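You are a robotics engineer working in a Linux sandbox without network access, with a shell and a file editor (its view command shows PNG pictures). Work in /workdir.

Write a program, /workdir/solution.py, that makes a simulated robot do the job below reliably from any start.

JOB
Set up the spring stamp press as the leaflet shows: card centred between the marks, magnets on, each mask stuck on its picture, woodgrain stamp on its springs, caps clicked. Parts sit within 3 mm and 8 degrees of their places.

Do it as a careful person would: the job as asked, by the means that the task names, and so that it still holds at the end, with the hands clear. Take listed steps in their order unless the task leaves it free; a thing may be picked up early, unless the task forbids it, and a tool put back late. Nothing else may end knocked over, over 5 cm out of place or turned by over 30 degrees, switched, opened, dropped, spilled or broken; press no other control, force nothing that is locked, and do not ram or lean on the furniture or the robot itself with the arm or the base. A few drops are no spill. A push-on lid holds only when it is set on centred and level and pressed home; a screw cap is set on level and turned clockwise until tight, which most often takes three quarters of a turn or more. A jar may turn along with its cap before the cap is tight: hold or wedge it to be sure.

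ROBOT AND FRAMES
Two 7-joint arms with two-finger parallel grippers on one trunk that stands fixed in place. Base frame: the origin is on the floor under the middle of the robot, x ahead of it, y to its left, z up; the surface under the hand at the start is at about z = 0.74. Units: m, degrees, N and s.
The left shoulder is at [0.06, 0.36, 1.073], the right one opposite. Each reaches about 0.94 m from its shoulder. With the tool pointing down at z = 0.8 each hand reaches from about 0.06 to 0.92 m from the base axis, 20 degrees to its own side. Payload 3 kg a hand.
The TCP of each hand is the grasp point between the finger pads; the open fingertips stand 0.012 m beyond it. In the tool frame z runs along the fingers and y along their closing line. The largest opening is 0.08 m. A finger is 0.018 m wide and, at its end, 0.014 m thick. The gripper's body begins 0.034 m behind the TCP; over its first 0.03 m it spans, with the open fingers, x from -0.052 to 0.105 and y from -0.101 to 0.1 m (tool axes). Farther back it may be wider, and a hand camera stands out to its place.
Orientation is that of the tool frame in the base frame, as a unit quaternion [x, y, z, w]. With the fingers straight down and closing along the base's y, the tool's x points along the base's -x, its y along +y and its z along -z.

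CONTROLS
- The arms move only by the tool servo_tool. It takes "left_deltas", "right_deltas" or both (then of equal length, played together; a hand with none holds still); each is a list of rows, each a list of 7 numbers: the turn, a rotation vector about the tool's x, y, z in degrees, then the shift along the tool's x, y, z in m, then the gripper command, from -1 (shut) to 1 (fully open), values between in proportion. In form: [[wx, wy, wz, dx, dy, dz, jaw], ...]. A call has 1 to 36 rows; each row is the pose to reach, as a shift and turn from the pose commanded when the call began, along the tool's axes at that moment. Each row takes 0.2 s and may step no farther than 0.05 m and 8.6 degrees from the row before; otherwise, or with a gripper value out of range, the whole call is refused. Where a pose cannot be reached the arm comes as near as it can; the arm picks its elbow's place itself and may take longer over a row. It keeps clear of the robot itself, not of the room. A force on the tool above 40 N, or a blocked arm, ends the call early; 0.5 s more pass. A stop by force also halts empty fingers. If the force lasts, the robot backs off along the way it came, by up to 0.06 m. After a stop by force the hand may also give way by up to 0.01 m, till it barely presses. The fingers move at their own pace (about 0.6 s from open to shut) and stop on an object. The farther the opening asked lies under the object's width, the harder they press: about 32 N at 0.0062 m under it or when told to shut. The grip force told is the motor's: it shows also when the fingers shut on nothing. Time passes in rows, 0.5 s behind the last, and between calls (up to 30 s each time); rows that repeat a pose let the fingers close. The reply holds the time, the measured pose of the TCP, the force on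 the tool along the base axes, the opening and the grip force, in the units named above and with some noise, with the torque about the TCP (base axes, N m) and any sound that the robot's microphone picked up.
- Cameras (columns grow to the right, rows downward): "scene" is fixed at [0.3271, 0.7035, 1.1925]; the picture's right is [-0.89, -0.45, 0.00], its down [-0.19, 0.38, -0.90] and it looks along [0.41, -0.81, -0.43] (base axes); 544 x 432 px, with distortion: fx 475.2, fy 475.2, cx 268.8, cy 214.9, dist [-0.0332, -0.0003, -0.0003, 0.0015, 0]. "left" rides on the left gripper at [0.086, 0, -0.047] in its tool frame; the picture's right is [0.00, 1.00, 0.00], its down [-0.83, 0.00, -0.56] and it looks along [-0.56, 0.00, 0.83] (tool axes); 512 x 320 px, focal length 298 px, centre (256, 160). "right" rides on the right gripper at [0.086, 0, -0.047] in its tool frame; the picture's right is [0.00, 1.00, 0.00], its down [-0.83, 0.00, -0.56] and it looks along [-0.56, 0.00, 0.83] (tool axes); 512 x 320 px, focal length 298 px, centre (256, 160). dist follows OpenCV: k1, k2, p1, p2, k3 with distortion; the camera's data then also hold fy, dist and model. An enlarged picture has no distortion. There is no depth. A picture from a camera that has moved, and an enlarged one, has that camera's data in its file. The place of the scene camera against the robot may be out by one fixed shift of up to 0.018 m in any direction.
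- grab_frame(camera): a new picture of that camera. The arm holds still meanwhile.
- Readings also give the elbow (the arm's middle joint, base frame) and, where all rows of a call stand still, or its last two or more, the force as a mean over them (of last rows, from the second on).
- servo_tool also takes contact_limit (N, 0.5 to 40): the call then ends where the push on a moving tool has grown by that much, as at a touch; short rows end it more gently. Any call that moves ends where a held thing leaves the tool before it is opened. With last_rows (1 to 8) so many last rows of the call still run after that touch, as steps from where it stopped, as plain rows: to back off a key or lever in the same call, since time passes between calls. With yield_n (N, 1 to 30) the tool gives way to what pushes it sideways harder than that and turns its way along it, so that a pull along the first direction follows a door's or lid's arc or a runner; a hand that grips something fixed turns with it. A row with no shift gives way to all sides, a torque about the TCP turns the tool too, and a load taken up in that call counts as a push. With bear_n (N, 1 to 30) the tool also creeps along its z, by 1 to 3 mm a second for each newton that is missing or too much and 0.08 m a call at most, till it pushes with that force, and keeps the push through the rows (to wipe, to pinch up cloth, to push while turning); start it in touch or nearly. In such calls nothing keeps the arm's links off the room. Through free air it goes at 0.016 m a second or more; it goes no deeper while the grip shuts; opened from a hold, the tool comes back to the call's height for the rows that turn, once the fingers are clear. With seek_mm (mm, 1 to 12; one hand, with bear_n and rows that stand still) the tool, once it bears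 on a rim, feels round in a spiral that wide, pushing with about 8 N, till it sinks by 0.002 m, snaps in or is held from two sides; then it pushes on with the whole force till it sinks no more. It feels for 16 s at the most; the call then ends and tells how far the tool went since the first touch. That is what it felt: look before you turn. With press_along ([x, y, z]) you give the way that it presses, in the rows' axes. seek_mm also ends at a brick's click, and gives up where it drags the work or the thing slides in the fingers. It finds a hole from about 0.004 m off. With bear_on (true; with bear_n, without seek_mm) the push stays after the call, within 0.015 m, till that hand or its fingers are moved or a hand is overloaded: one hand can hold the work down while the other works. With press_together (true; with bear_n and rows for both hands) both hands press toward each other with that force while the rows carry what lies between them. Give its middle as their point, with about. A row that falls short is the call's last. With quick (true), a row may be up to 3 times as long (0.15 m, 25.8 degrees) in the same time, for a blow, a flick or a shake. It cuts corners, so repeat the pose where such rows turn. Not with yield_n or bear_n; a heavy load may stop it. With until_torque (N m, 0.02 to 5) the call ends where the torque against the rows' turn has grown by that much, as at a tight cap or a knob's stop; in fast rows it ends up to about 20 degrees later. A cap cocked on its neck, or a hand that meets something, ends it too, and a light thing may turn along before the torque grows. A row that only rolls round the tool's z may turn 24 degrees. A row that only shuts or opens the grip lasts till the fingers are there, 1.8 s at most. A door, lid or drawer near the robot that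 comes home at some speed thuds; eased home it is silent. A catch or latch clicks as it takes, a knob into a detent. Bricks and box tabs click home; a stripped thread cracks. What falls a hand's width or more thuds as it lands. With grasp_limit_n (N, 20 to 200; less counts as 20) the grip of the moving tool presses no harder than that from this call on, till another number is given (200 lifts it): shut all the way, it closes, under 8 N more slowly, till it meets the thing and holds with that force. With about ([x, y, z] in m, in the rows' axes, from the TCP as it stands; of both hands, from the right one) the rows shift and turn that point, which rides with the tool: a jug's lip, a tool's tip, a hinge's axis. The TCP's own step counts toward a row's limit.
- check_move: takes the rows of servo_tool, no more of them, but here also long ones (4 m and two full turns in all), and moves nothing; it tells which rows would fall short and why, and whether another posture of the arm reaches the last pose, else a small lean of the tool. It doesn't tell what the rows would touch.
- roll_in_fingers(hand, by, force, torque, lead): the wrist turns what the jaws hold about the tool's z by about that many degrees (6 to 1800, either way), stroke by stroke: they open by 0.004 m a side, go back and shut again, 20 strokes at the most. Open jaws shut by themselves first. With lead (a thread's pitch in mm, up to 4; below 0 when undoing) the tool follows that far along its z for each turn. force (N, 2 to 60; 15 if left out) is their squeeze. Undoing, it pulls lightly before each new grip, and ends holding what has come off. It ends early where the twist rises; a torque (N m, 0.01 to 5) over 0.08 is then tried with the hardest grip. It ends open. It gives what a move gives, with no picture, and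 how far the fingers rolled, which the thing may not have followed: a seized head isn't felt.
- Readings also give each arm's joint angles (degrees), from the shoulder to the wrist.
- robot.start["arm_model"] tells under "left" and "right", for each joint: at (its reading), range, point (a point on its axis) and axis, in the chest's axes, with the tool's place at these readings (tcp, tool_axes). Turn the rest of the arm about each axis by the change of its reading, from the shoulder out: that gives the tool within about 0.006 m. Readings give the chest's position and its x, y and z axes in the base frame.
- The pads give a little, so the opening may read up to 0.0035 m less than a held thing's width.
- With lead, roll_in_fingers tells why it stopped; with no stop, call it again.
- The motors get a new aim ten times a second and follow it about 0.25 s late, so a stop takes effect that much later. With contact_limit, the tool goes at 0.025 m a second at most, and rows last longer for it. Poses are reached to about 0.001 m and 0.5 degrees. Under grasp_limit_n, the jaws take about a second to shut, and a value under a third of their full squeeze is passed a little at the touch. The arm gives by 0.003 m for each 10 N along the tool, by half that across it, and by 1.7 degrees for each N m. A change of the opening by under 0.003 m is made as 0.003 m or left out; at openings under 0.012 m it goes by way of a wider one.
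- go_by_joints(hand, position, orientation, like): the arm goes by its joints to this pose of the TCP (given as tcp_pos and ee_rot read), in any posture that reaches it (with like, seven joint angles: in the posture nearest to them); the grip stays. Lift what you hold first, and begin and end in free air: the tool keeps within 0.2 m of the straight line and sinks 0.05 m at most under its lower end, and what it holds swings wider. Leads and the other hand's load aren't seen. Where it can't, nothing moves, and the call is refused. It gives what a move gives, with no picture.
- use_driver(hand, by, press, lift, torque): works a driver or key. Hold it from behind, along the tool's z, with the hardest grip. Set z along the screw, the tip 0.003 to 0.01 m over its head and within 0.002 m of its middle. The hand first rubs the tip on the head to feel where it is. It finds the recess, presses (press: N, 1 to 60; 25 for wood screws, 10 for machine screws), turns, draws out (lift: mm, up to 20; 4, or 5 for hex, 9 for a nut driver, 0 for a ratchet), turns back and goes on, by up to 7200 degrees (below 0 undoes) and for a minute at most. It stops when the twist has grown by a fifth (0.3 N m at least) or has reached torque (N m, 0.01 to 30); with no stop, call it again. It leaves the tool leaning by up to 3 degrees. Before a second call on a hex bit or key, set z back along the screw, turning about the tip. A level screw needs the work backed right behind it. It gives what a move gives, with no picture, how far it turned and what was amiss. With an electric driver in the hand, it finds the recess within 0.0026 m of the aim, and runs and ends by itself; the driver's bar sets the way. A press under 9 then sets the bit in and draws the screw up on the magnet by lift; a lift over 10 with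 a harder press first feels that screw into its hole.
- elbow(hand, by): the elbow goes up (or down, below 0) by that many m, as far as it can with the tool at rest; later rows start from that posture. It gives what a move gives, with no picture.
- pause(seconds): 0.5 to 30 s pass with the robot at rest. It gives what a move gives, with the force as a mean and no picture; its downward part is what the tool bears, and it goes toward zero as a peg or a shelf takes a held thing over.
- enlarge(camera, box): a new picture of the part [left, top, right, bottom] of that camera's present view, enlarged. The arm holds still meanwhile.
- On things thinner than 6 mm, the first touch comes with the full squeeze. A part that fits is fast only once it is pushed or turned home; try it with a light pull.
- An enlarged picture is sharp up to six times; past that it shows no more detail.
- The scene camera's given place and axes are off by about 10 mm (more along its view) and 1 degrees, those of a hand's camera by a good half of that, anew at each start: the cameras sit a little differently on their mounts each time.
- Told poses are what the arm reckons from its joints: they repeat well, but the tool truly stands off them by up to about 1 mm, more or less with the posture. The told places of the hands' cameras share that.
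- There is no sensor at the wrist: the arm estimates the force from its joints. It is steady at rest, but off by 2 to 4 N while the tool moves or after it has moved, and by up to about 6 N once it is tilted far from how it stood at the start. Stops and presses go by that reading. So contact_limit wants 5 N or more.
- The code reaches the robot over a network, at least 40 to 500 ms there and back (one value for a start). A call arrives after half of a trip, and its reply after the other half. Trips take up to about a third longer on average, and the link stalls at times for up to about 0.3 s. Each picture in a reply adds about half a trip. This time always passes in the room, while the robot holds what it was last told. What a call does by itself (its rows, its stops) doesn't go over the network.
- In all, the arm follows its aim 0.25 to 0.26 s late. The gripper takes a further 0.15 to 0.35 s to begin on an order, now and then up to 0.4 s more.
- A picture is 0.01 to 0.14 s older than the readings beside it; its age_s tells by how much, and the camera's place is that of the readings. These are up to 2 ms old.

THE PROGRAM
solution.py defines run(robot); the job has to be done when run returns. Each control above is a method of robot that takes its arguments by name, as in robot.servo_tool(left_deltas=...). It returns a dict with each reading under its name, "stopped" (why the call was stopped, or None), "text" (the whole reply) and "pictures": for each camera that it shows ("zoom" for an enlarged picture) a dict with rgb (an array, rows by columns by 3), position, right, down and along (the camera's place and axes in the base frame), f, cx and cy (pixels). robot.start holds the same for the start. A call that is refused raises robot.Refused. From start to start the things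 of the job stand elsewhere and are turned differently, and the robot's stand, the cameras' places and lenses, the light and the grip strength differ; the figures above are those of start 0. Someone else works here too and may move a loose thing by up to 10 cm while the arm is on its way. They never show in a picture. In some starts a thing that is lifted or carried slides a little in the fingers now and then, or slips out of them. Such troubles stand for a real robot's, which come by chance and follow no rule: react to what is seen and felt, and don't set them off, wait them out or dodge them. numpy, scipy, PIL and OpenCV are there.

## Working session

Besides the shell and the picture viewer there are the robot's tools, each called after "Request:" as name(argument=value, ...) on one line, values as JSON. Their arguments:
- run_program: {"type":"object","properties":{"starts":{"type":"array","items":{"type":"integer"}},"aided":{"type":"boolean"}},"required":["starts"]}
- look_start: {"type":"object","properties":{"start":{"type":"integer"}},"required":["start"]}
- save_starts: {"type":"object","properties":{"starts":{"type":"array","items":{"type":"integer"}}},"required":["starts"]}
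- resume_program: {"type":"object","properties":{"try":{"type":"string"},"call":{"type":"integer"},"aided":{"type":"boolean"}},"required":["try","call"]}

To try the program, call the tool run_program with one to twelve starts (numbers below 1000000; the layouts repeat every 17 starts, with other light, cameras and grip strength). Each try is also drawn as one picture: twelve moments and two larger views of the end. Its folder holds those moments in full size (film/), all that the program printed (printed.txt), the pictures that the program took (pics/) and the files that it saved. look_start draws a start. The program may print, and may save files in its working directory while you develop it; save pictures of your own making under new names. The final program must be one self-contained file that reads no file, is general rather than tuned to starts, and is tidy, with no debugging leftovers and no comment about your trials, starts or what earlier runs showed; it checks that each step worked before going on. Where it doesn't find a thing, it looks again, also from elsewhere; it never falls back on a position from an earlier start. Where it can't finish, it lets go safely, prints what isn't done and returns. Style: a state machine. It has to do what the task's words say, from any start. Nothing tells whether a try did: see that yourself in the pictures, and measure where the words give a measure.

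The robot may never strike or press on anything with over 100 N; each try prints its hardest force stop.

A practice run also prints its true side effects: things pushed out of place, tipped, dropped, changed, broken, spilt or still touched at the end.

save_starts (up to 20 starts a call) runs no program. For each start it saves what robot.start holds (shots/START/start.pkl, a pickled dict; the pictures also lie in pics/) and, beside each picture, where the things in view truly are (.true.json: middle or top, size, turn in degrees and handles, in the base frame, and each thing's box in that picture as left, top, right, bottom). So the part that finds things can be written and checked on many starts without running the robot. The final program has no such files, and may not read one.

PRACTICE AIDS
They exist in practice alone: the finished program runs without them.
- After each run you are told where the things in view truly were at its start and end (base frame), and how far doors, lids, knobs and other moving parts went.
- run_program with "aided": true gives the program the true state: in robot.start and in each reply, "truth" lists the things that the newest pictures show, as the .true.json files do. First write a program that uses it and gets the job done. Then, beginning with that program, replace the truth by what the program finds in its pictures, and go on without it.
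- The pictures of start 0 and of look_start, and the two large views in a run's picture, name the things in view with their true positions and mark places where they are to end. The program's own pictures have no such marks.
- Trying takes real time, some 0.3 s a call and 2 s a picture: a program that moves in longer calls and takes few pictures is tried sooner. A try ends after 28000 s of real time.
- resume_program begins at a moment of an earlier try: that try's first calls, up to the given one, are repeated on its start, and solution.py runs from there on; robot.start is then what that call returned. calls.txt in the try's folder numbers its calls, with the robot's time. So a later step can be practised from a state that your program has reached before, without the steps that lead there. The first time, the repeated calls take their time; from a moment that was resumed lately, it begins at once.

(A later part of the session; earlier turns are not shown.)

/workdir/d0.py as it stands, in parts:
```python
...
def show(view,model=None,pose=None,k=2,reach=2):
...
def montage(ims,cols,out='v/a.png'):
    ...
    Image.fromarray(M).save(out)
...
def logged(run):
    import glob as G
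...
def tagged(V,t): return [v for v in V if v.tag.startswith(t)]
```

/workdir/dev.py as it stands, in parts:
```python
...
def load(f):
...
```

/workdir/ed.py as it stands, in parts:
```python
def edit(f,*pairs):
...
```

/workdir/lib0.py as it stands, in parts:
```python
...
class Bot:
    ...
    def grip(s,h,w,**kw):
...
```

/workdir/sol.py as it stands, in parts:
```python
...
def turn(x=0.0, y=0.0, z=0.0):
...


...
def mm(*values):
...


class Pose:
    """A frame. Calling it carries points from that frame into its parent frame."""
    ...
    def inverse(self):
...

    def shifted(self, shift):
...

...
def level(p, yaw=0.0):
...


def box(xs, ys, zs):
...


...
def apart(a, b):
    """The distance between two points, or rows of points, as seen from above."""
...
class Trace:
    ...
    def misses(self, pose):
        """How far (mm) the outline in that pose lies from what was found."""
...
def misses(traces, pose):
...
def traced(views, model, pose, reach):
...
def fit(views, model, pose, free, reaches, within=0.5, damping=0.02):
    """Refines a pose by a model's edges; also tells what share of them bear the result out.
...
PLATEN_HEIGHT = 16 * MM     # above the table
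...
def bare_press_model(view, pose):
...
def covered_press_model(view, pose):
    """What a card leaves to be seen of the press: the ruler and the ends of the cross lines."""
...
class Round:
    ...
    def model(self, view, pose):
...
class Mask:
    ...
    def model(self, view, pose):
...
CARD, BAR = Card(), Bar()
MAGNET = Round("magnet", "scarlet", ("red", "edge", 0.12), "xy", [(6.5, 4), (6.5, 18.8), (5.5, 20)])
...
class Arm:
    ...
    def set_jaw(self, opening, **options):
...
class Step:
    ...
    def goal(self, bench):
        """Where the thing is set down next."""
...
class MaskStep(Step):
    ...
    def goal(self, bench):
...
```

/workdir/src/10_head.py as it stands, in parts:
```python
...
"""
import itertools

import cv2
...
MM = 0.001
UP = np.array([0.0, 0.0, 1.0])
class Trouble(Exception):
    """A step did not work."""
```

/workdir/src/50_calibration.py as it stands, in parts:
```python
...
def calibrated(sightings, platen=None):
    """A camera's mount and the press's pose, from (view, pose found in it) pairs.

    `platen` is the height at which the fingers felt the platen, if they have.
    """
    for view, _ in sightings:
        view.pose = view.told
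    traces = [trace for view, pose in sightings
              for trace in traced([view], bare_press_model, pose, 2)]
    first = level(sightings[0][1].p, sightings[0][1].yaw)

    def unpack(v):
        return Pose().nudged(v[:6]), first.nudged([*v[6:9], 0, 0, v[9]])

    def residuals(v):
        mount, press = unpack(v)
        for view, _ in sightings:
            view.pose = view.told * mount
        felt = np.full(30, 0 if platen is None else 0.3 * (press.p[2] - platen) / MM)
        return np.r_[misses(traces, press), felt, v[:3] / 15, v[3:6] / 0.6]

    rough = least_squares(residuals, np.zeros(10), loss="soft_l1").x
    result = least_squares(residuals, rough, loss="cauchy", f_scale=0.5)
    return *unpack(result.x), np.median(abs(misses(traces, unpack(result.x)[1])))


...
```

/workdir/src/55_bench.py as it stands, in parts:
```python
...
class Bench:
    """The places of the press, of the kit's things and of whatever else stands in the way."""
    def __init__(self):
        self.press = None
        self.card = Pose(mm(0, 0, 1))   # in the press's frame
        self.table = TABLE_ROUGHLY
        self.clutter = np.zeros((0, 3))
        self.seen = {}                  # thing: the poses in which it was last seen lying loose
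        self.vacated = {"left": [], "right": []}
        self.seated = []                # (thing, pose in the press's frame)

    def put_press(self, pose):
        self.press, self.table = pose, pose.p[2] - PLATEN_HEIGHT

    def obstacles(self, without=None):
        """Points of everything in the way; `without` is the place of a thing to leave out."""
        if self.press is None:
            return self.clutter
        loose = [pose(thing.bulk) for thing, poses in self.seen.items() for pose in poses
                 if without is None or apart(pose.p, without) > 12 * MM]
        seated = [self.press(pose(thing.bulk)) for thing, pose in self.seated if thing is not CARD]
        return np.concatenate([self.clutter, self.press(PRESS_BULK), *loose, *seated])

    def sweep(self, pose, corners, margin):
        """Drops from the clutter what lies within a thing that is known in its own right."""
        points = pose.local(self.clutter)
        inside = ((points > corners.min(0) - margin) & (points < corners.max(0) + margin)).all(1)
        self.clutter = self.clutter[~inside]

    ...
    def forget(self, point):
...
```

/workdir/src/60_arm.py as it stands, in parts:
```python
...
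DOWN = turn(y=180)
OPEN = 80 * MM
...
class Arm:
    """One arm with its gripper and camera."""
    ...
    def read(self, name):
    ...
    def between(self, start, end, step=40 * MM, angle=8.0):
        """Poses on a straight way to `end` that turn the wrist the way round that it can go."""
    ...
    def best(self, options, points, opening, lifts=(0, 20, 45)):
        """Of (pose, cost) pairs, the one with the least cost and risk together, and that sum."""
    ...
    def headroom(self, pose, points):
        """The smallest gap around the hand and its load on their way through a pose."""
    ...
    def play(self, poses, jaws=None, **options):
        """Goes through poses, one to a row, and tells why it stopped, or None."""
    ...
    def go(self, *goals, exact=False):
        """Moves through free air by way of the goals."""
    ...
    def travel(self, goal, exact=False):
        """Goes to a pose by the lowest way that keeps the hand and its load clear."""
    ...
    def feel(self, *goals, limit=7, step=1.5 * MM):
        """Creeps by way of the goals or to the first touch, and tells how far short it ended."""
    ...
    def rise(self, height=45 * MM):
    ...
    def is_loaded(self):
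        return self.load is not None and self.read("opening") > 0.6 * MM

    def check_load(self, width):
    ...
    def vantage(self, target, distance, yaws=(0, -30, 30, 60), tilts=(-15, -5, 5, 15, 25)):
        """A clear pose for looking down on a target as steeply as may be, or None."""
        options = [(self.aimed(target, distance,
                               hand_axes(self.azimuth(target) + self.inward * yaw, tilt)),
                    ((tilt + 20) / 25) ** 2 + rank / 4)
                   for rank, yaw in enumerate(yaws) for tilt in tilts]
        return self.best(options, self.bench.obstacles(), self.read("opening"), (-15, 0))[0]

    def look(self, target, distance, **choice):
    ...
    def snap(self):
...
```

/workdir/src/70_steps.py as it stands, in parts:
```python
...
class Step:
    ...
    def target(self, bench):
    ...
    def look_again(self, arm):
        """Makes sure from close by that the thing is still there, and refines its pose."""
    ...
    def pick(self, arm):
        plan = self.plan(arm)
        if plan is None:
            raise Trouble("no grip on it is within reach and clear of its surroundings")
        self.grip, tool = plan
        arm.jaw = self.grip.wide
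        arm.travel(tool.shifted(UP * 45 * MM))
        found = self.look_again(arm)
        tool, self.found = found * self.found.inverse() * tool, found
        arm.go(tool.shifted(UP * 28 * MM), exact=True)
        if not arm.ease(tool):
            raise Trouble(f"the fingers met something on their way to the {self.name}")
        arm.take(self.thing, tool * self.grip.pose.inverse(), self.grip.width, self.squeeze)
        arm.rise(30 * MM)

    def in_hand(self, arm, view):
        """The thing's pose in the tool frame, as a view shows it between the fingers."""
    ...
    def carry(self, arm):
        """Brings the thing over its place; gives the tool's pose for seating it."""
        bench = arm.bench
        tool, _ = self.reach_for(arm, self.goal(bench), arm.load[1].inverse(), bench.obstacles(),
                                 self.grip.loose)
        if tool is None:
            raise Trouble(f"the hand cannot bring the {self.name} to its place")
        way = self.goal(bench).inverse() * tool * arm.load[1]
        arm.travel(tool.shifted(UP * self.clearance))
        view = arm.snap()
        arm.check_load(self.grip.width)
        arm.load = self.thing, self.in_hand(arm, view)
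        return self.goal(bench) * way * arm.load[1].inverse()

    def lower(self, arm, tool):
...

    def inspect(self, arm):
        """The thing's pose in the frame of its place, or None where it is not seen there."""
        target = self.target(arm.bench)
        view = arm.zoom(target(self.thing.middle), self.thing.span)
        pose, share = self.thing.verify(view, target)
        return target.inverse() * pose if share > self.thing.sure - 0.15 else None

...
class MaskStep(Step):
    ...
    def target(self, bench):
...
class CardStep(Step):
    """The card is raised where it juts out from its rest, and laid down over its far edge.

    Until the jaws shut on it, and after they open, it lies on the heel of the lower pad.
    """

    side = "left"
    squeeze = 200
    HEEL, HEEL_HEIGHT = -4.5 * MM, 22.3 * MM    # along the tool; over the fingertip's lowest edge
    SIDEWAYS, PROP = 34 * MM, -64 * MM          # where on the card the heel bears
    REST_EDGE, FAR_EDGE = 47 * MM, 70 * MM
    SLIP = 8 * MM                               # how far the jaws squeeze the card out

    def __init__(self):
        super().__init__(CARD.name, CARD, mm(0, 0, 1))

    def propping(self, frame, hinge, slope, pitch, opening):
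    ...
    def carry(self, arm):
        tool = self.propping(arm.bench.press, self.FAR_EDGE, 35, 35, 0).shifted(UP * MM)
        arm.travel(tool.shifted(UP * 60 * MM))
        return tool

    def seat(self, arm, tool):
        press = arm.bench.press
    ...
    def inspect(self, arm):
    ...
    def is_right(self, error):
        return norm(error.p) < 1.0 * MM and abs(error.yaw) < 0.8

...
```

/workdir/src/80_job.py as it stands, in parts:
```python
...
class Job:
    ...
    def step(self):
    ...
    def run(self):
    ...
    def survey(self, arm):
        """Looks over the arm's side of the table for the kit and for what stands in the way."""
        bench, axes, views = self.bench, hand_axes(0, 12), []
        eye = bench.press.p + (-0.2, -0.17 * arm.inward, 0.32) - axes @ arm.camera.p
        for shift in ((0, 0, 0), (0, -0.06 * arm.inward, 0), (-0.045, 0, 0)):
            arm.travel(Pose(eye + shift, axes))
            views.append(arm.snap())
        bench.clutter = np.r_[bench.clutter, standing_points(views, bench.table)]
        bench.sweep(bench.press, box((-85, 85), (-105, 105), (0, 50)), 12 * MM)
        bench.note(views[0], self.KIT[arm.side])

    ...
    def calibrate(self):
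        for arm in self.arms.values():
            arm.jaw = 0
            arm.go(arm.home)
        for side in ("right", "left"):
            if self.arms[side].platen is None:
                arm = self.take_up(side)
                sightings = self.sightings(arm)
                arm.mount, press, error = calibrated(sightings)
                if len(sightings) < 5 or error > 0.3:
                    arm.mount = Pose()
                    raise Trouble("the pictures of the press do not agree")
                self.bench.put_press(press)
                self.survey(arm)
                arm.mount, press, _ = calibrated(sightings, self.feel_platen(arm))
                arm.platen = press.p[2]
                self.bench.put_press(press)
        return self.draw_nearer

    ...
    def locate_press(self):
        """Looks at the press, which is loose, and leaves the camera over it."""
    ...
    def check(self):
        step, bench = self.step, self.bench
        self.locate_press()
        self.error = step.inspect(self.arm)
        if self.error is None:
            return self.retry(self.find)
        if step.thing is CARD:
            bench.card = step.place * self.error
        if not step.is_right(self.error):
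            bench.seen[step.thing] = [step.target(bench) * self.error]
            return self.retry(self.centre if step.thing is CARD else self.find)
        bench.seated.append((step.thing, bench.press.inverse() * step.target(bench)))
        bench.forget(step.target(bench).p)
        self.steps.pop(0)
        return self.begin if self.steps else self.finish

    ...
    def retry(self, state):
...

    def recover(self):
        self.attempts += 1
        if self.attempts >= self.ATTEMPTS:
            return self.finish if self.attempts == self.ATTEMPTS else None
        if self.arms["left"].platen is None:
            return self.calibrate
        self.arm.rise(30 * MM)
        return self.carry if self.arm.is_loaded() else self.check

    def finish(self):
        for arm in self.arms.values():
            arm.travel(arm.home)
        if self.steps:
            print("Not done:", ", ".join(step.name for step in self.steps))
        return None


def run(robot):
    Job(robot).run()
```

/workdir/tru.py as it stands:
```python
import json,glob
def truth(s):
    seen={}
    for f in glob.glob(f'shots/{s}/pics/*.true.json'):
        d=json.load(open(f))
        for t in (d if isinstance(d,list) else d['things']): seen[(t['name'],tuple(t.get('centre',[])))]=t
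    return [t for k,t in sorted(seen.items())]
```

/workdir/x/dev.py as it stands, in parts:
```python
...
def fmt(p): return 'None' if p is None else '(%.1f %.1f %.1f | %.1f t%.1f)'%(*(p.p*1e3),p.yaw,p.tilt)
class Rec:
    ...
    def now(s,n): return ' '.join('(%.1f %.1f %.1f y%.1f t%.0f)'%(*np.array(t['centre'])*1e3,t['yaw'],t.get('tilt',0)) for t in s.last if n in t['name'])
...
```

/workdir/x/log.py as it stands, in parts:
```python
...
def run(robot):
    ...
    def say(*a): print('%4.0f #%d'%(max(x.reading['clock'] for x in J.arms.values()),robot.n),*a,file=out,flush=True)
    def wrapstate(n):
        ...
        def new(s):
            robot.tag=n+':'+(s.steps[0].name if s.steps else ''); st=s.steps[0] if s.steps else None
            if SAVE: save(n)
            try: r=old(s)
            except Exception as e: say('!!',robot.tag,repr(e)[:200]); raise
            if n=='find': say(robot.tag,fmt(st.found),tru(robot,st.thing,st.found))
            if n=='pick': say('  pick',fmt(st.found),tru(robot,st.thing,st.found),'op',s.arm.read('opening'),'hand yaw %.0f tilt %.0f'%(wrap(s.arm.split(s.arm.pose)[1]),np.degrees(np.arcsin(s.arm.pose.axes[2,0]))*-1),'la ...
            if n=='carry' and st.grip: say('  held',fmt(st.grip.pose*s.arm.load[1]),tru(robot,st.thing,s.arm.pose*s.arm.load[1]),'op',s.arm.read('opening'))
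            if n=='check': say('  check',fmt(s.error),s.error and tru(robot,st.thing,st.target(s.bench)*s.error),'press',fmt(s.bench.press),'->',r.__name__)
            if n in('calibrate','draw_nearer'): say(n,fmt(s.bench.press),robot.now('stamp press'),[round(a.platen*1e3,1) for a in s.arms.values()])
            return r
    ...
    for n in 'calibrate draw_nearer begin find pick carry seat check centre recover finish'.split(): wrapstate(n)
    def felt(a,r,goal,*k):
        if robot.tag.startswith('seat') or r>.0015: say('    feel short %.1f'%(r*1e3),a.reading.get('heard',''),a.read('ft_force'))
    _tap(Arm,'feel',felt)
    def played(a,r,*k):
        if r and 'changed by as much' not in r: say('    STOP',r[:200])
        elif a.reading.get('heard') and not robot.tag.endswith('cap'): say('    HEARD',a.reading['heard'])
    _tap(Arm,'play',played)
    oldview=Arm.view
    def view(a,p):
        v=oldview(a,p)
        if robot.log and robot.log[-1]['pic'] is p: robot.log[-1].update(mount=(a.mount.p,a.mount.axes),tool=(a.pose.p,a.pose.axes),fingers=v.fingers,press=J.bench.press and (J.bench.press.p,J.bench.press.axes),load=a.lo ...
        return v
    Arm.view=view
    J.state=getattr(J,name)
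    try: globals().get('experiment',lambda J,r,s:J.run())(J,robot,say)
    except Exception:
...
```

```bash
cd /workdir; python3 - <<'E'
from ed import *
between('src/70_steps.py','    HEEL, HEEL_HEIGHT','    def inspect(self, arm):\n        target = self.target(arm.bench)\n        pose, share = CARD','''    HEEL = -4.5 * MM            # along the tool
    HEEL_HEIGHT = 22.3 * MM     # over the table, with the fingertip just clear of it
    REST_HEIGHT = 24 * MM
    ON_REST = 47, 111           # the y of the line that the card turns about, and how far off
    ON_PLATEN = 67, 142         # the heel is then; the shutting jaws squeeze the card out a little

    def __init__(self):
        super().__init__(CARD.name, CARD, mm(0, 0, 1))

    def propping(self, frame, hinge, slope, pitch, opening):
        """The tool pose in which the heel bears a sloping card, to one side of the near post.

        The card rises at `slope` toward the robot, and the fingers point `pitch` below the level.
        """
        heel = mm(34, hinge[0], 0) - turn(x=-slope) @ mm(0, hinge[1], 0)
        axes = turn(x=90 - pitch) @ DOWN
        return frame * Pose(heel - axes @ (0, -opening / 2, self.HEEL), axes)

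    def hinged(self, frame, hinge, rows, first, last):
        """Tool poses and jaw openings for going from one (slope, pitch, opening) to another."""
        stages = np.linspace(first, last, rows + 1)[1:]
        return [self.propping(frame, hinge, *stage) for stage in stages], list(stages[:, 2])

    def under(self, bench, back):
        """The tool pose with the lower finger on the table, `back` short of its place."""
        frame = level((*self.found.p[:2], bench.table + self.HEEL_HEIGHT), self.found.yaw)
        return self.propping(frame * Pose((0, -back, 0)), self.ON_REST, 0, 46, OPEN)

    def pick(self, arm):
        bench, arm.jaw = arm.bench, OPEN
        arm.travel(self.under(bench, 30 * MM).shifted(UP * 50 * MM))
        self.found = self.look_again(arm)
        arm.go(self.under(bench, 30 * MM).shifted(UP * 5 * MM), exact=True)
        if arm.feel(self.under(bench, 20 * MM), self.under(bench, -2 * MM), limit=14) > 3 * MM:
            raise Trouble("the fingers met something on their way to the card")
        rest = level((*self.found.p[:2], bench.table + self.REST_HEIGHT), self.found.yaw), self.ON_REST
        arm.play(*self.hinged(*rest, 21, (0, 46, OPEN), (17, 45, 14 * MM)))
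        arm.play([self.propping(*rest, 17, 45, 10 * MM)] * 2, [0, 0], grasp_limit_n=self.squeeze)
        arm.load = CARD, self.propping(Pose(), self.ON_PLATEN, 0, 0, 0).inverse()
        arm.go(*self.hinged(*rest, 7, (17, 45, 9 * MM), (30, 30, 0))[0])
        arm.rise(40 * MM)
        bench.forget(self.found.p)

    def footing(self, bench):
        return self.propping(bench.press, self.ON_PLATEN, 35, 35, 0).shifted(UP * MM)

    def carry(self, arm):
        arm.travel(self.footing(arm.bench).shifted(UP * 50 * MM))
        arm.bench.confirm_press(arm.snap())
        return self.footing(arm.bench)

    def seat(self, arm, tool):
        platen = arm.bench.press, self.ON_PLATEN
        arm.go(tool.shifted(UP * 10 * MM), tool, exact=True)
        arm.load = None
        arm.play([self.propping(*platen, 35, 35, 12 * MM)] * 3, [12 * MM] * 3)
        arm.play(*self.hinged(*platen, 22, (35, 35, 12 * MM), (9.8, 43, OPEN)))
        arm.go(arm.pose.shifted(arm.bench.press.axes @ mm(0, -20, 0)))
        arm.rise(90 * MM)

''')
edit('src/70_steps.py',
'''        arm.travel(tool.shifted(UP * 45 * MM))
        arm.go(tool.shifted(UP * 6 * MM), exact=True)
''','''        arm.travel(tool.shifted(UP * 45 * MM))
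        arm.bench.confirm_press(arm.snap())
        arm.go(tool.shifted(UP * 6 * MM), exact=True)
''',
'''        arm.check_load(self.grip.width)
        arm.load = self.thing, self.in_hand(arm, view)
''','''        arm.check_load(self.grip.width)
        bench.confirm_press(view)
        arm.load = self.thing, self.in_hand(arm, view)
''',
"        return norm(error.p) < 1.0 * MM and abs(error.yaw) < 0.8","        return norm(error.p) < 1.2 * MM and abs(error.yaw) < 0.9")
edit('src/55_bench.py',
"        self.card = Pose(mm(0, 0, 1))   # in the press's frame\n","        self.card = None                # in the press's frame, once it lies there\n",
'''        self.press, self.table = pose, pose.p[2] - PLATEN_HEIGHT
''','''        self.press, self.table = pose, pose.p[2] - PLATEN_HEIGHT
        self.sweep(pose, box((-85, 85), (-105, 105), (0, 50)), 12 * MM)

    def press_model(self, view, pose):
        if self.card is None:
            return bare_press_model(view, pose)
        rim = self.card(CARD.model(view, pose * self.card)[0][0])
        return covered_press_model(view, pose) + [(rim, "white", "edge")]

    def confirm_press(self, view):
        """Makes sure from close by that the press has not been moved, and refines its pose."""
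        pose, share = fit([view], self.press_model, self.press, "xyZ", (4, 2, 1.5), 0.7, damping=1)
        if share < 0.4:
            raise Trouble("the press is no longer where it was")
        self.put_press(pose)
''')
edit('src/50_calibration.py',
'''    """A camera's mount and the press's pose, from (view, pose found in it) pairs.
''','''    """A camera's mount, the press's pose and how many of the (view, pose found in it) pairs agree.
''',
'''    traces = [trace for view, pose in sightings
              for trace in traced([view], bare_press_model, pose, 2)]
''','''    groups = [traced([view], bare_press_model, pose, 2) for view, pose in sightings]
    traces = sum(groups, [])
''',
'''    return *unpack(result.x), np.median(abs(misses(traces, unpack(result.x)[1])))
''','''    mount, press = unpack(result.x)
    return mount, press, sum(np.median(abs(misses(group, press))) < 0.35 for group in groups)
''')
edit('src/80_job.py',
'''                arm.mount, press, error = calibrated(sightings)
                if len(sightings) < 5 or error > 0.3:
                    arm.mount = Pose()
                    raise Trouble("the pictures of the press do not agree")
''','''                arm.mount, press, agreeing = calibrated(sightings)
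                if agreeing < max(5, len(sightings) - 1):
                    arm.mount = Pose()
                    raise Trouble("the pictures of the press do not agree")
''',
"        bench.sweep(bench.press, box((-85, 85), (-105, 105), (0, 50)), 12 * MM)\n","        bench.put_press(bench.press)\n",
'''        arm.travel(tool.shifted(UP * 60 * MM))
        arm.go(tool.shifted(UP * 12 * MM))
''','''        arm.travel(tool.shifted(UP * 60 * MM))
        self.bench.confirm_press(arm.snap())
        arm.go(tool.shifted(UP * 12 * MM))
''',
'''        if self.error is None:
            return self.retry(self.find)
        if step.thing is CARD:
            bench.card = step.place * self.error
''','''        if step.thing is CARD:
            bench.card = self.error and step.place * self.error
        if self.error is None:
            return self.retry(self.find)
''')
between('src/80_job.py','    def recover(self):','def run(robot)','''    def recover(self):
        self.attempts += 1
        if self.attempts >= self.ATTEMPTS:
            return self.finish
        if self.arms["left"].platen is None:
            return self.calibrate
        self.arm.rise(30 * MM)
        if not self.arm.is_loaded():
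            self.arm.load = None
            return self.check
        self.locate_press()
        return self.carry

    def finish(self):
        for arm in self.arms.values():
            with contextlib.suppress(Trouble, self.robot.Refused):
                arm.travel(arm.home)
        if self.steps:
            print("Not done:", ", ".join(step.name for step in self.steps))
        return None


''')
edit('src/10_head.py',"import itertools\n","import contextlib\nimport itertools\n")
edit('src/60_arm.py','''        return self.best(options, self.bench.obstacles(), self.read("opening"), (-15, 0))[0]
''','''        points = self.bench.obstacles()
        if self.load:
            options = [option for option in options if self.headroom(option[0], points) > 10 * MM]
        return self.best(options, points, self.read("opening"), (-15, 0))[0]
''','''        return self.load is not None and self.read("opening") > 0.6 * MM
''','''        """Whether the jaws are shut on their load; the card is too thin to hold them apart."""
        return self.load is not None and (self.load[0] is CARD or self.read("opening") > 0.6 * MM)
''')
edit('x/log.py',"    oldview=Arm.view\n","""    oldc=Bench.confirm_press
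    def conf(b,v):
        p=b.press; q,sh=fit([v],b.press_model,p,"xyZ",(4,2,1.5),.7,damping=1); CONF[0]='conf %s %.2f'%(fmt(p.inverse()*q),sh)
        if sh<.6: say('    '+CONF[0])
        oldc(b,v)
    Bench.confirm_press=conf; CONF=['']
    oldview=Arm.view
""","'op',s.arm.read('opening'))\n            if n=='check'","'op',s.arm.read('opening'),CONF[0])\n            if n=='carry' and not st.grip: say('  held',CONF[0])\n            if n=='check'")
E
./build x/dev.py x/log.py
```

```text
(no output)
```

Request:
run_program(starts=[1], aided=true)

```text
start 1: the program ran to its end; ended at 369 s after 229 calls; force stops 1, the hardest at 45 N; side effects: none; picture: runs/021_start1/film.png
truly, at the start (base frame, m): spring stamp press middle [0.607, -0.008, 0.773], turned -89.0 degrees; stamped card panel middle [0.517, 0.159, 0.764], turned -88.0 degrees; blue maple mask middle [0.722, 0.152, 0.756], turned -111.0 degrees; blue birch mask middle [0.727, 0.248, 0.756], turned -66.0 degrees; blue beech mask middle [0.72, 0.2, 0.756], turned -81.0 degrees; blue large acorn mask middle [0.668, 0.229, 0.756], turned -106.0 degrees; blue small acorn mask middle [0.666, 0.169, 0.756], turned -81.0 degrees; woodgrain stamp bar middle [0.669, -0.18, 0.776], turned -101.0 degrees; coil spring middle [0.702, -0.333, 0.764], turned -101.0 degrees; red knob magnet middle [0.6, -0.295, 0.758], turned 72.0 degrees; coil spring middle [0.692, -0.386, 0.764], turned -101.0 degrees; red knob magnet middle [0.584, -0.365, 0.758], turned -101.0 degrees; yellow post cap middle [0.648, -0.322, 0.757], turned -101.0 degrees; yellow post cap middle [0.638, -0.375, 0.757], turned -101.0 degrees; card rest middle [0.527, 0.159, 0.752], turned -88.0 degrees; stamp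 rest middle [0.669, -0.18, 0.75], turned -101.0 degrees
truly, at the end (base frame, m): spring stamp press middle [0.603, -0.007, 0.773], turned -88.0 degrees; stamped card panel middle [0.597, -0.01, 0.756], turned -88.0 degrees; blue maple mask middle [0.722, 0.152, 0.756], turned -111.0 degrees; blue birch mask middle [0.727, 0.248, 0.756], turned -66.0 degrees; blue beech mask middle [0.72, 0.2, 0.756], turned -81.0 degrees; blue large acorn mask middle [0.668, 0.229, 0.756], turned -106.0 degrees; blue small acorn mask middle [0.666, 0.169, 0.756], turned -81.0 degrees; woodgrain stamp bar middle [0.669, -0.18, 0.776], turned -101.0 degrees; coil spring middle [0.702, -0.333, 0.764], turned -101.0 degrees; red knob magnet middle [0.655, 0.035, 0.766], turned -149.0 degrees; coil spring middle [0.692, -0.386, 0.764], turned -101.0 degrees; red knob magnet middle [0.672, 0.039, 0.769], turned 118.0 degrees; yellow post cap middle [0.648, -0.322, 0.757], turned -101.0 degrees; yellow post cap middle [0.638, -0.375, 0.757], turned -101.0 degrees; toadstool cut-out middle [0.605, 0.418, 0.771], turned -90.0 degrees; acorn cut-out middle [0.605, 0.342, 0.769], turned -90.0 degrees
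far magnet: the right arm fell short
far magnet: the right arm was stopped: stopped in row 1 (right hand): the force on the tool passed its limit at 45 N (the readings are from after the stop); the commanded pose is now the measured one
Not done: far magnet, near magnet, beech mask, birch mask, maple mask, small acorn mask, large acorn mask, far spring, near spring, stamp bar, far cap, near cap
```

```bash
/workdir/L
```

```text
== runs/021_start1
  47 #26     feel short 8.2  [0.8, 0.8, 1.3]
  93 #52     feel short 7.4  [0.7, 1.5, 0.9]
  94 #53 calibrate (606.4 -7.9 755.8 | -88.8 t0.0) (607.0 -8.0 773.0 y-89.0 t0) [np.float64(755.8), np.float64(755.8)]
  94 #53 draw_nearer (606.4 -7.9 755.8 | -88.8 t0.0) (607.0 -8.0 773.0 y-89.0 t0) [np.float64(755.8), np.float64(755.8)]
 100 #58 find:card (516.5 159.2 765.7 | -88.2 t0.0) err(-0.5 0.2 1.2 y-0.2 t0/0)
 122 #67   pick (516.5 159.2 764.9 | -88.3 t0.0) err(-10.5 -0.8 -55.6 y-0.3 t0/32) op 0.0 hand yaw -88 tilt 0 
 125 #69   held conf (0.1 0.2 0.0 | -0.1 t0.0) 1.00
 140 #78   check (1.7 8.2 0.0 | 3.9 t0.0) err(-0.3 0.9 0.3 y0.1 t0/0) press (606.4 -7.6 755.8 | -88.8 t0.0) -> centre
 148 #83     feel short 5.4  [0.8, 0.0, 1.0]
 157 #90   check (-1.7 0.3 0.0 | 0.8 t0.0) err(-0.3 1.2 0.3 y-0.0 t0/0) press (606.4 -7.6 755.8 | -88.8 t0.0) -> centre
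 164 #95     feel short 5.3  [1.0, 0.4, 0.9]
 173 #102   check (0.1 0.5 0.0 | -0.1 t0.0) err(-0.0 0.2 0.3 y0.1 t0/0) press (606.5 -7.7 755.8 | -88.8 t0.0) -> begin
 184 #109 find:far magnet (601.4 -295.1 745.5 | 0.0 t0.0) err(1.4 -0.1 -2.5 y0.0 t0/0)
 195 #116   pick (600.7 -295.6 747.1 | 0.0 t0.0) err(0.7 -0.6 -30.9 y0.0 t0/0) op 0.0122 hand yaw -0 tilt -0 
 199 #118     conf (0.0 -0.1 0.0 | 0.2 t0.0) 0.60
 199 #118   held (-4.1 0.3 3.1 | 0.4 t0.9) err(0.4 -4.3 2.1 y0.0 t1/0) op 0.0122 conf (0.0 -0.1 0.0 | 0.2 t0.0) 0.60
 203 #121     feel short 6.5  [1.8, 0.3, 0.7]
 209 #126   check (0.8 2.9 0.0 | -0.0 t0.0) err(0.5 -0.3 0.8 y0.0 t0/0) press (605.3 -4.8 755.8 | -87.6 t0.0) -> find
 214 #132 find:far magnet (584.4 -367.3 742.2 | 0.0 t0.0) err(0.4 -2.3 -5.8 y0.0 t0/0)
 226 #139   pick (583.8 -365.0 747.0 | 0.0 t0.0) err(-0.2 -1.0 -31.0 y0.0 t0/0) op 0.0122 hand yaw 0 tilt 0 
 231 #141     conf (0.3 2.0 0.0 | 0.2 t0.0) 0.45
 231 #141   held (-6.3 -0.2 3.6 | -0.3 t0.5) err(-4.5 -1.1 3.2 y0.0 t0/0) op 0.0122 conf (0.3 2.0 0.0 | 0.2 t0.0) 0.45
 233 #143 !! seat:far magnet Trouble('the right arm fell short')
 240 #149     conf (0.2 0.3 0.0 | 0.3 t0.0) 0.48
 240 #149   held (-6.3 0.0 6.4 | -0.3 t0.7) err(-4.6 -1.5 2.6 y0.0 t0/2) op 0.0122 conf (0.2 0.3 0.0 | 0.3 t0.0) 0.48
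 243 #151     STOP stopped in row 1 (right hand): the force on the tool passed its limit at 45 N (the readings are from after the stop); the commanded pose is now the measured one
 243 #151 !! seat:far magnet Trouble('the right arm was stopped: stopped in row 1 (right hand): the force on the tool passed its limit at 45 N (the readings are from after the stop); the commanded pose is now the measured one')
 261 #163     conf (0.5 0.4 0.0 | 0.1 t0.0) 0.42
 261 #163   held (-6.2 -0.1 2.2 | -0.3 t0.8) err(-3.1 -0.6 1.9 y0.0 t0/12) op 0.0125 conf (0.5 0.4 0.0 | 0.1 t0.0) 0.42
 266 #166     feel short 4.6  [1.5, 1.1, 2.5]
 280 #177   check (-0.1 2.5 0.0 | -0.0 t0.0) err(0.2 -0.9 0.8 y0.0 t0/0) press (605.5 -4.2 755.8 | -87.7 t0.0) -> find
 283 #180 find:far magnet (662.4 40.7 753.8 | 0.0 t0.0) err(1.4 -0.3 -2.2 y0.0 t0/0)
 299 #186   pick (661.5 40.0 756.0 | 0.0 t0.0) err(19.5 -6.0 -1.0 y0.0 t0/3) op 0.0122 hand yaw 150 tilt 15 
 306 #189   held (-0.4 -0.0 -0.1 | -0.2 t0.4) err(0.9 -0.6 -0.6 y0.0 t0/0) op 0.0122 conf (3.2 -2.3 0.0 | -0.4 t0.0) 0.62
 310 #191     feel short 7.0  [0.4, -0.3, 1.2]
 326 #202   check None None press (603.4 -6.9 755.8 | -88.1 t0.0) -> find
 329 #205 find:far magnet (642.6 46.0 759.0 | 0.0 t0.0) err(-0.4 -1.0 2.0 y0.0 t0/3)
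 344 #212   pick (643.1 46.3 757.1 | 0.0 t0.0) err(1.1 -0.7 -28.9 y0.0 t0/0) op 0.0122 hand yaw -30 tilt 10 
 347 #214     conf (1.6 -0.7 0.0 | -0.3 t0.0) 0.45
 347 #214   held (-0.2 -0.1 0.1 | -0.2 t0.3) err(0.1 -1.1 1.3 y0.0 t0/0) op 0.0122 conf (1.6 -0.7 0.0 | -0.3 t0.0) 0.45
 350 #216     feel short 5.6  [1.1, -0.7, 0.3]
 364 #227   check (1.5 -1.8 0.0 | -0.0 t0.0) err(0.1 -0.4 0.8 y0.0 t0/0) press (603.0 -7.4 755.8 | -88.4 t0.0) -> finish
far magnet: the right arm fell short
far magnet: the right arm was stopped: stopped in row 1 (right hand): the force on the tool passed its limit at 45 N (the readings are from after the stop); the commanded pose is now the measured one
Not done: far magnet, near magnet, beech mask, birch mask, maple mask, small acorn mask, large acorn mask, far spring, near spring, stamp bar, far cap, near cap
```

```bash
cd /workdir && python3 - <<'E'
from d0 import *
V=logged('021')
b=Bench(); b.card=Pose(mm(0,0,1))
ims=[]
for v in tagged(V,'carry:far')[:1]+tagged(V,'carry:far')[3:4]:
    print(fmt(v.tool),fmt(v.load),fmt(v.press))
    ims.append(show(v,[(MAGNET.model,v.tool*v.load),(b.press_model,v.press)],k=1.5))
C=tagged(V,'check:far')
ims+= [show(C[0],[(covered_press_model,C[1].press)],k=1.5),show(C[1],[(MAGNET.model,C[1].press*level(mm(-42,55,1)))],k=1.5)]
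for v in V:
    if 'magnet' in v.tag: print(v.tag,[(t['centre'],t['yaw']) for t in v.truth if t['name'] in('spring stamp press','stamped card panel')])
montage(ims,2)
E
```

```text
(660.7 33.8 799.0 | -89.4 t179.6) (0.2 -0.2 19.6 | 179.7 t180.0) (607.3 -9.0 755.8 | -88.8 t0.0)
(665.0 40.0 790.7 | -177.2 t179.0) (6.3 0.0 13.6 | -179.7 t179.3) (605.4 -4.4 755.8 | -87.7 t0.0)
begin:far magnet [([0.607, -0.008, 0.773], -89.0), ([0.607, -0.008, 0.756], -89.0)]
find:far magnet [([0.607, -0.008, 0.773], -89.0), ([0.607, -0.008, 0.756], -89.0)]
find:far magnet [([0.607, -0.008, 0.773], -89.0), ([0.607, -0.008, 0.756], -89.0)]
find:far magnet [([0.607, -0.008, 0.773], -89.0), ([0.607, -0.008, 0.756], -89.0)]
pick:far magnet [([0.607, -0.008, 0.773], -89.0), ([0.607, -0.008, 0.756], -89.0)]
carry:far magnet [([0.607, -0.008, 0.773], -89.0), ([0.607, -0.008, 0.756], -89.0)]
check:far magnet [([0.605, -0.004, 0.773], -88.0), ([0.608, -0.008, 0.756], -88.0)]
check:far magnet [([0.605, -0.004, 0.773], -88.0), ([0.608, -0.008, 0.756], -88.0)]
find:far magnet [([0.605, -0.004, 0.773], -88.0), ([0.608, -0.008, 0.756], -88.0)]
find:far magnet [([0.605, -0.004, 0.773], -88.0), ([0.608, -0.008, 0.756], -88.0)]
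find:far magnet [([0.605, -0.004, 0.773], -88.0), ([0.608, -0.008, 0.756], -88.0)]
find:far magnet [([0.605, -0.004, 0.773], -88.0), ([0.608, -0.008, 0.756], -88.0)]
pick:far magnet [([0.605, -0.004, 0.773], -88.0), ([0.608, -0.008, 0.756], -88.0)]
carry:far magnet [([0.605, -0.004, 0.773], -88.0), ([0.608, -0.008, 0.756], -88.0)]
recover:far magnet [([0.605, -0.004, 0.773], -88.0), ([0.607, -0.009, 0.756], -89.0)]
carry:far magnet [([0.605, -0.004, 0.773], -88.0), ([0.607, -0.009, 0.756], -89.0)]
recover:far magnet [([0.605, -0.004, 0.773], -88.0), ([0.603, -0.01, 0.756], -89.0)]
recover:far magnet [([0.605, -0.004, 0.773], -88.0), ([0.603, -0.01, 0.756], -89.0)]
recover:far magnet [([0.605, -0.004, 0.773], -88.0), ([0.603, -0.01, 0.756], -89.0)]
recover:far magnet [([0.605, -0.004, 0.773], -88.0), ([0.603, -0.01, 0.756], -89.0)]
carry:far magnet [([0.605, -0.004, 0.773], -88.0), ([0.597, -0.01, 0.756], -88.0)]
check:far magnet [([0.605, -0.004, 0.773], -88.0), ([0.597, -0.01, 0.756], -88.0)]
check:far magnet [([0.605, -0.004, 0.773], -88.0), ([0.597, -0.01, 0.756], -88.0)]
check:far magnet [([0.605, -0.004, 0.773], -88.0), ([0.597, -0.01, 0.756], -88.0)]
check:far magnet [([0.605, -0.004, 0.773], -88.0), ([0.597, -0.01, 0.756], -88.0)]
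check:far magnet [([0.605, -0.004, 0.773], -88.0), ([0.597, -0.01, 0.756], -88.0)]
find:far magnet [([0.605, -0.004, 0.773], -88.0), ([0.597, -0.01, 0.756], -88.0)]
find:far magnet [([0.605, -0.004, 0.773], -88.0), ([0.597, -0.01, 0.756], -88.0)]
pick:far magnet [([0.605, -0.004, 0.773], -88.0), ([0.597, -0.01, 0.756], -88.0)]
carry:far magnet [([0.603, -0.007, 0.773], -88.0), ([0.596, -0.011, 0.756], -88.0)]
check:far magnet [([0.603, -0.007, 0.773], -88.0), ([0.596, -0.011, 0.756], -88.0)]
check:far magnet [([0.603, -0.007, 0.773], -88.0), ([0.596, -0.011, 0.756], -88.0)]
check:far magnet [([0.603, -0.007, 0.773], -88.0), ([0.596, -0.011, 0.756], -88.0)]
check:far magnet [([0.603, -0.007, 0.773], -88.0), ([0.596, -0.011, 0.756], -88.0)]
check:far magnet [([0.603, -0.007, 0.773], -88.0), ([0.596, -0.011, 0.756], -88.0)]
find:far magnet [([0.603, -0.007, 0.773], -88.0), ([0.596, -0.011, 0.756], -88.0)]
find:far magnet [([0.603, -0.007, 0.773], -88.0), ([0.596, -0.011, 0.756], -88.0)]
pick:far magnet [([0.603, -0.007, 0.773], -88.0), ([0.596, -0.011, 0.756], -88.0)]
carry:far magnet [([0.602, -0.008, 0.773], -89.0), ([0.597, -0.01, 0.756], -88.0)]
check:far magnet [([0.603, -0.007, 0.773], -88.0), ([0.597, -0.01, 0.756], -88.0)]
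check:far magnet [([0.603, -0.007, 0.773], -88.0), ([0.597, -0.01, 0.756], -88.0)]
check:far magnet [([0.603, -0.007, 0.773], -88.0), ([0.597, -0.01, 0.756], -88.0)]
check:far magnet [([0.603, -0.007, 0.773], -88.0), ([0.597, -0.01, 0.756], -88.0)]
check:far magnet [([0.603, -0.007, 0.773], -88.0), ([0.597, -0.01, 0.756], -88.0)]
```

View /workdir/v/a.png

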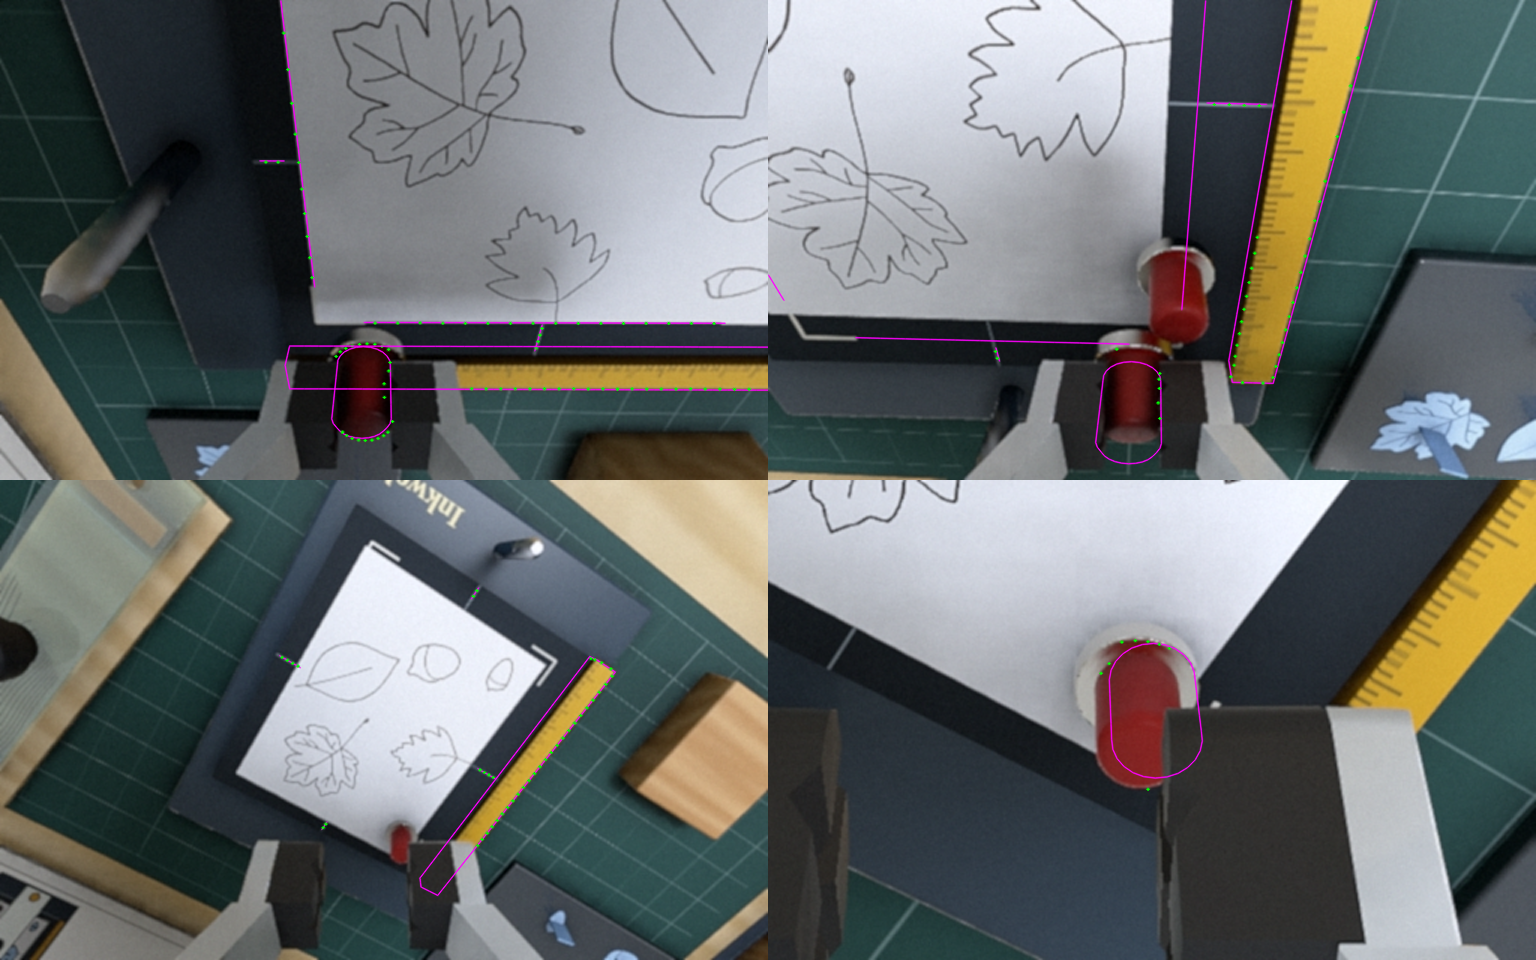

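```bash
cd /workdir
cat > x/e6.py <<'E'
RESUME=('021',118)
def experiment(J,robot,say):
    st,arm,b=J.step,J.arm,J.bench
    def tr(t):
        robot.grab_frame(camera='scene'); say(t,robot.now('stamp press'),robot.now('card panel'),robot.now('magnet'),fmt(arm.pose),arm.read('ft_force'),arm.reading.get('heard',''))
    way=st.goal(b).inverse()*J.seating*arm.load[1]
    tool=st.goal(b)*level((0,0,0),way.yaw)*st.grip.pose
    tool=tool.shifted(b.press.axes@mm(0,-4,0))
    say(fmt(st.goal(b)))
    for h in (22,12,8,5,3,1,-1):
        arm.go(tool.shifted(UP*h*MM)); tr('h%d'%h)
    arm.set_jaw(st.grip.loose); tr('open'); arm.rise(); tr('up')
E
./build x/dev.py x/log.py x/e6.py
```

```text
(no output)
```

Request:
resume_program(try="021_start1", call=118, aided=true)

```text
start 1: the program ran to its end; ended at 210 s after 18 calls; force stops 0; side effects: none; picture: runs/022_start1/film.png
truly, at the start (base frame, m): spring stamp press middle [0.607, -0.008, 0.773], turned -89.0 degrees; stamped card panel middle [0.517, 0.159, 0.764], turned -88.0 degrees; blue maple mask middle [0.722, 0.152, 0.756], turned -111.0 degrees; blue birch mask middle [0.727, 0.248, 0.756], turned -66.0 degrees; blue beech mask middle [0.72, 0.2, 0.756], turned -81.0 degrees; blue large acorn mask middle [0.668, 0.229, 0.756], turned -106.0 degrees; blue small acorn mask middle [0.666, 0.169, 0.756], turned -81.0 degrees; woodgrain stamp bar middle [0.669, -0.18, 0.776], turned -101.0 degrees; coil spring middle [0.702, -0.333, 0.764], turned -101.0 degrees; red knob magnet middle [0.6, -0.295, 0.758], turned 72.0 degrees; coil spring middle [0.692, -0.386, 0.764], turned -101.0 degrees; red knob magnet middle [0.584, -0.365, 0.758], turned -101.0 degrees; yellow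 post cap middle [0.648, -0.322, 0.757], turned -101.0 degrees; yellow post cap middle [0.638, -0.375, 0.757], turned -101.0 degrees; card rest middle [0.527, 0.159, 0.752], turned -88.0 degrees; stamp rest middle [0.669, -0.18, 0.75], turned -101.0 degrees
truly, at the end (base frame, m): spring stamp press middle [0.609, -0.007, 0.773], turned -89.0 degrees; stamped card panel middle [0.606, -0.008, 0.756], turned -90.0 degrees; blue maple mask middle [0.722, 0.152, 0.756], turned -111.0 degrees; blue birch mask middle [0.727, 0.248, 0.756], turned -66.0 degrees; blue beech mask middle [0.72, 0.2, 0.756], turned -81.0 degrees; blue large acorn mask middle [0.668, 0.229, 0.756], turned -106.0 degrees; blue small acorn mask middle [0.666, 0.169, 0.756], turned -81.0 degrees; red knob magnet middle [0.657, 0.033, 0.767], turned 162.0 degrees; black mask tile middle [0.7, 0.197, 0.743], turned -91.0 degrees; card rest middle [0.525, 0.159, 0.752], turned -89.0 degrees; stamp rest middle [0.669, -0.18, 0.75], turned -101.0 degrees; leaflet middle [0.911, -0.024, 0.873], turned -90.0 degrees; acorn cut-out middle [0.535, 0.418, 0.769], turned -90.0 degrees; green beech leaf cut-out middle [0.675, 0.342, 0.787], turned -90.0 degrees; acorn cut-out middle [0.605, 0.342, 0.769], turned -90.0 degrees; toadstool cut-out middle [0.605, 0.418, 0.771], turned -90.0 degrees
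```

```bash
/workdir/L | sed 's/\.0 / /g'
```

```text
== runs/022_start1
 199 #118 (661.1 34.3 756.8 | -88.6 t0.0)
 200 #120 h22 (607 -8 773 y-89 t0) (607 -8 756 y-89 t0) (657 35 790 y164 t0) (657.1 34.5 799.2 | -88.4 t179.8) [0.8, 0.7, -0.9] 
 202 #122 h12 (607 -8 773 y-89 t0) (607 -8 756 y-89 t0) (657 34 779 y164 t0) (657 34 788.2 | -88.4 t179.7) [0.7, 0.6, 0.6] 
 203 #124 h8 (607 -8 773 y-89 t0) (607 -8 756 y-89 t0) (657 34 776 y163 t0) (657.6 33.7 784.8 | -88.9 t179.6) [1.3, 1.4, 0.1] 
 204 #126 h5 (607 -8 773 y-89 t0) (607 -8 756 y-89 t0) (656 35 773 y164 t0) (657 34.8 781.6 | -88.2 t179.6) [1.3, 0.2, 1.6] 
 205 #128 h3 (607 -8 773 y-89 t0) (607 -8 756 y-89 t0) (656 35 771 y163 t0) (657 34.7 780.3 | -88.3 t179.8) [0.6, 0.6, 1.9] 
 206 #130 h1 (607 -8 773 y-89 t0) (607 -8 756 y-89 t0) (657 34 769 y163 t0) (657.1 33.8 777.3 | -88.8 t179.8) [1.6, 1.4, 1.0] 
 207 #132 h-1 (609 -7 773 y-89 t0) (606 -8 756 y-90 t0) (657 33 767 y162 t0) (657.2 34.1 775.4 | -88.9 t179.8) [1.2, 1.0, 0.2] 
 208 #134 open (609 -7 773 y-89 t0) (606 -8 756 y-90 t0) (657 33 767 y162 t0) (657.2 34.1 775.6 | -88.9 t180.0) [1.3, 0.9, 0.2] 
 210 #136 up (609 -7 773 y-89 t0) (606 -8 756 y-90 t0) (657 33 767 y162 t0) (657 34 821.3 | -88.9 t179.8) [0.9, 0.6, -0.7] 
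```

```bash
cd /workdir && cat > x/e6.py <<'E'
RESUME=('021',118)
def experiment(J,robot,say):
    st,arm,b=J.step,J.arm,J.bench
    def tr(t):
        robot.grab_frame(camera='scene'); say(t,robot.now('stamp press'),robot.now('card panel'),robot.now('magnet'),fmt(arm.pose),arm.read('ft_force'),arm.reading.get('heard',''))
    way=st.goal(b).inverse()*J.seating*arm.load[1]
    tool=st.goal(b)*level((0,0,0),way.yaw)*st.grip.pose
    say(fmt(st.goal(b)))
    arm.go(tool.shifted(UP*10*MM),tool.shifted(UP*2*MM),exact=True); tr('h2')
    arm.load=None; arm.set_jaw(st.grip.loose); tr('open'); 
    arm.go(tool.shifted(-UP*MM),exact=True); arm.set_jaw(0,grasp_limit_n=20); tr('regrip')
    for h in (1,2,3,5,8):
        arm.play([tool.shifted(UP*h*MM)]*2); tr('h%d'%h)
    arm.go(tool.shifted(UP*8*MM),exact=True)
    for h in (3,2,1,0,-1,-2,-3):
        arm.play([tool.shifted(UP*h*MM)]*2); tr('h%d'%h)
    arm.set_jaw(st.grip.loose); tr('open'); 
    arm.rise(); tr('up')
E
./build x/dev.py x/log.py x/e6.py
```

```text
(no output)
```

Request:
resume_program(try="021_start1", call=118, aided=true)

```text
start 1: the program ran to its end; ended at 224 s after 40 calls; force stops 0; side effects: none; picture: runs/023_start1/film.png
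truly, at the start (base frame, m): spring stamp press middle [0.607, -0.008, 0.773], turned -89.0 degrees; stamped card panel middle [0.517, 0.159, 0.764], turned -88.0 degrees; blue maple mask middle [0.722, 0.152, 0.756], turned -111.0 degrees; blue birch mask middle [0.727, 0.248, 0.756], turned -66.0 degrees; blue beech mask middle [0.72, 0.2, 0.756], turned -81.0 degrees; blue large acorn mask middle [0.668, 0.229, 0.756], turned -106.0 degrees; blue small acorn mask middle [0.666, 0.169, 0.756], turned -81.0 degrees; woodgrain stamp bar middle [0.669, -0.18, 0.776], turned -101.0 degrees; coil spring middle [0.702, -0.333, 0.764], turned -101.0 degrees; red knob magnet middle [0.6, -0.295, 0.758], turned 72.0 degrees; coil spring middle [0.692, -0.386, 0.764], turned -101.0 degrees; red knob magnet middle [0.584, -0.365, 0.758], turned -101.0 degrees; yellow post cap middle [0.648, -0.322, 0.757], turned -101.0 degrees; yellow post cap middle [0.638, -0.375, 0.757], turned -101.0 degrees; card rest middle [0.527, 0.159, 0.752], turned -88.0 degrees; stamp rest middle [0.669, -0.18, 0.75], turned -101.0 degrees
truly, at the end (base frame, m): spring stamp press middle [0.606, -0.008, 0.773], turned -89.0 degrees; stamped card panel middle [0.607, -0.008, 0.756], turned -89.0 degrees; blue maple mask middle [0.722, 0.152, 0.756], turned -111.0 degrees; blue birch mask middle [0.727, 0.248, 0.756], turned -66.0 degrees; blue beech mask middle [0.72, 0.2, 0.756], turned -81.0 degrees; blue large acorn mask middle [0.668, 0.229, 0.756], turned -106.0 degrees; blue small acorn mask middle [0.666, 0.169, 0.756], turned -81.0 degrees; red knob magnet middle [0.66, 0.034, 0.767], turned 163.0 degrees; black mask tile middle [0.7, 0.197, 0.743], turned -91.0 degrees; card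 rest middle [0.525, 0.159, 0.752], turned -89.0 degrees; stamp rest middle [0.669, -0.18, 0.75], turned -101.0 degrees; leaflet middle [0.911, -0.024, 0.873], turned -90.0 degrees; acorn cut-out middle [0.535, 0.418, 0.769], turned -90.0 degrees; green beech leaf cut-out middle [0.675, 0.342, 0.787], turned -90.0 degrees; acorn cut-out middle [0.605, 0.342, 0.769], turned -90.0 degrees; toadstool cut-out middle [0.605, 0.418, 0.771], turned -90.0 degrees
```

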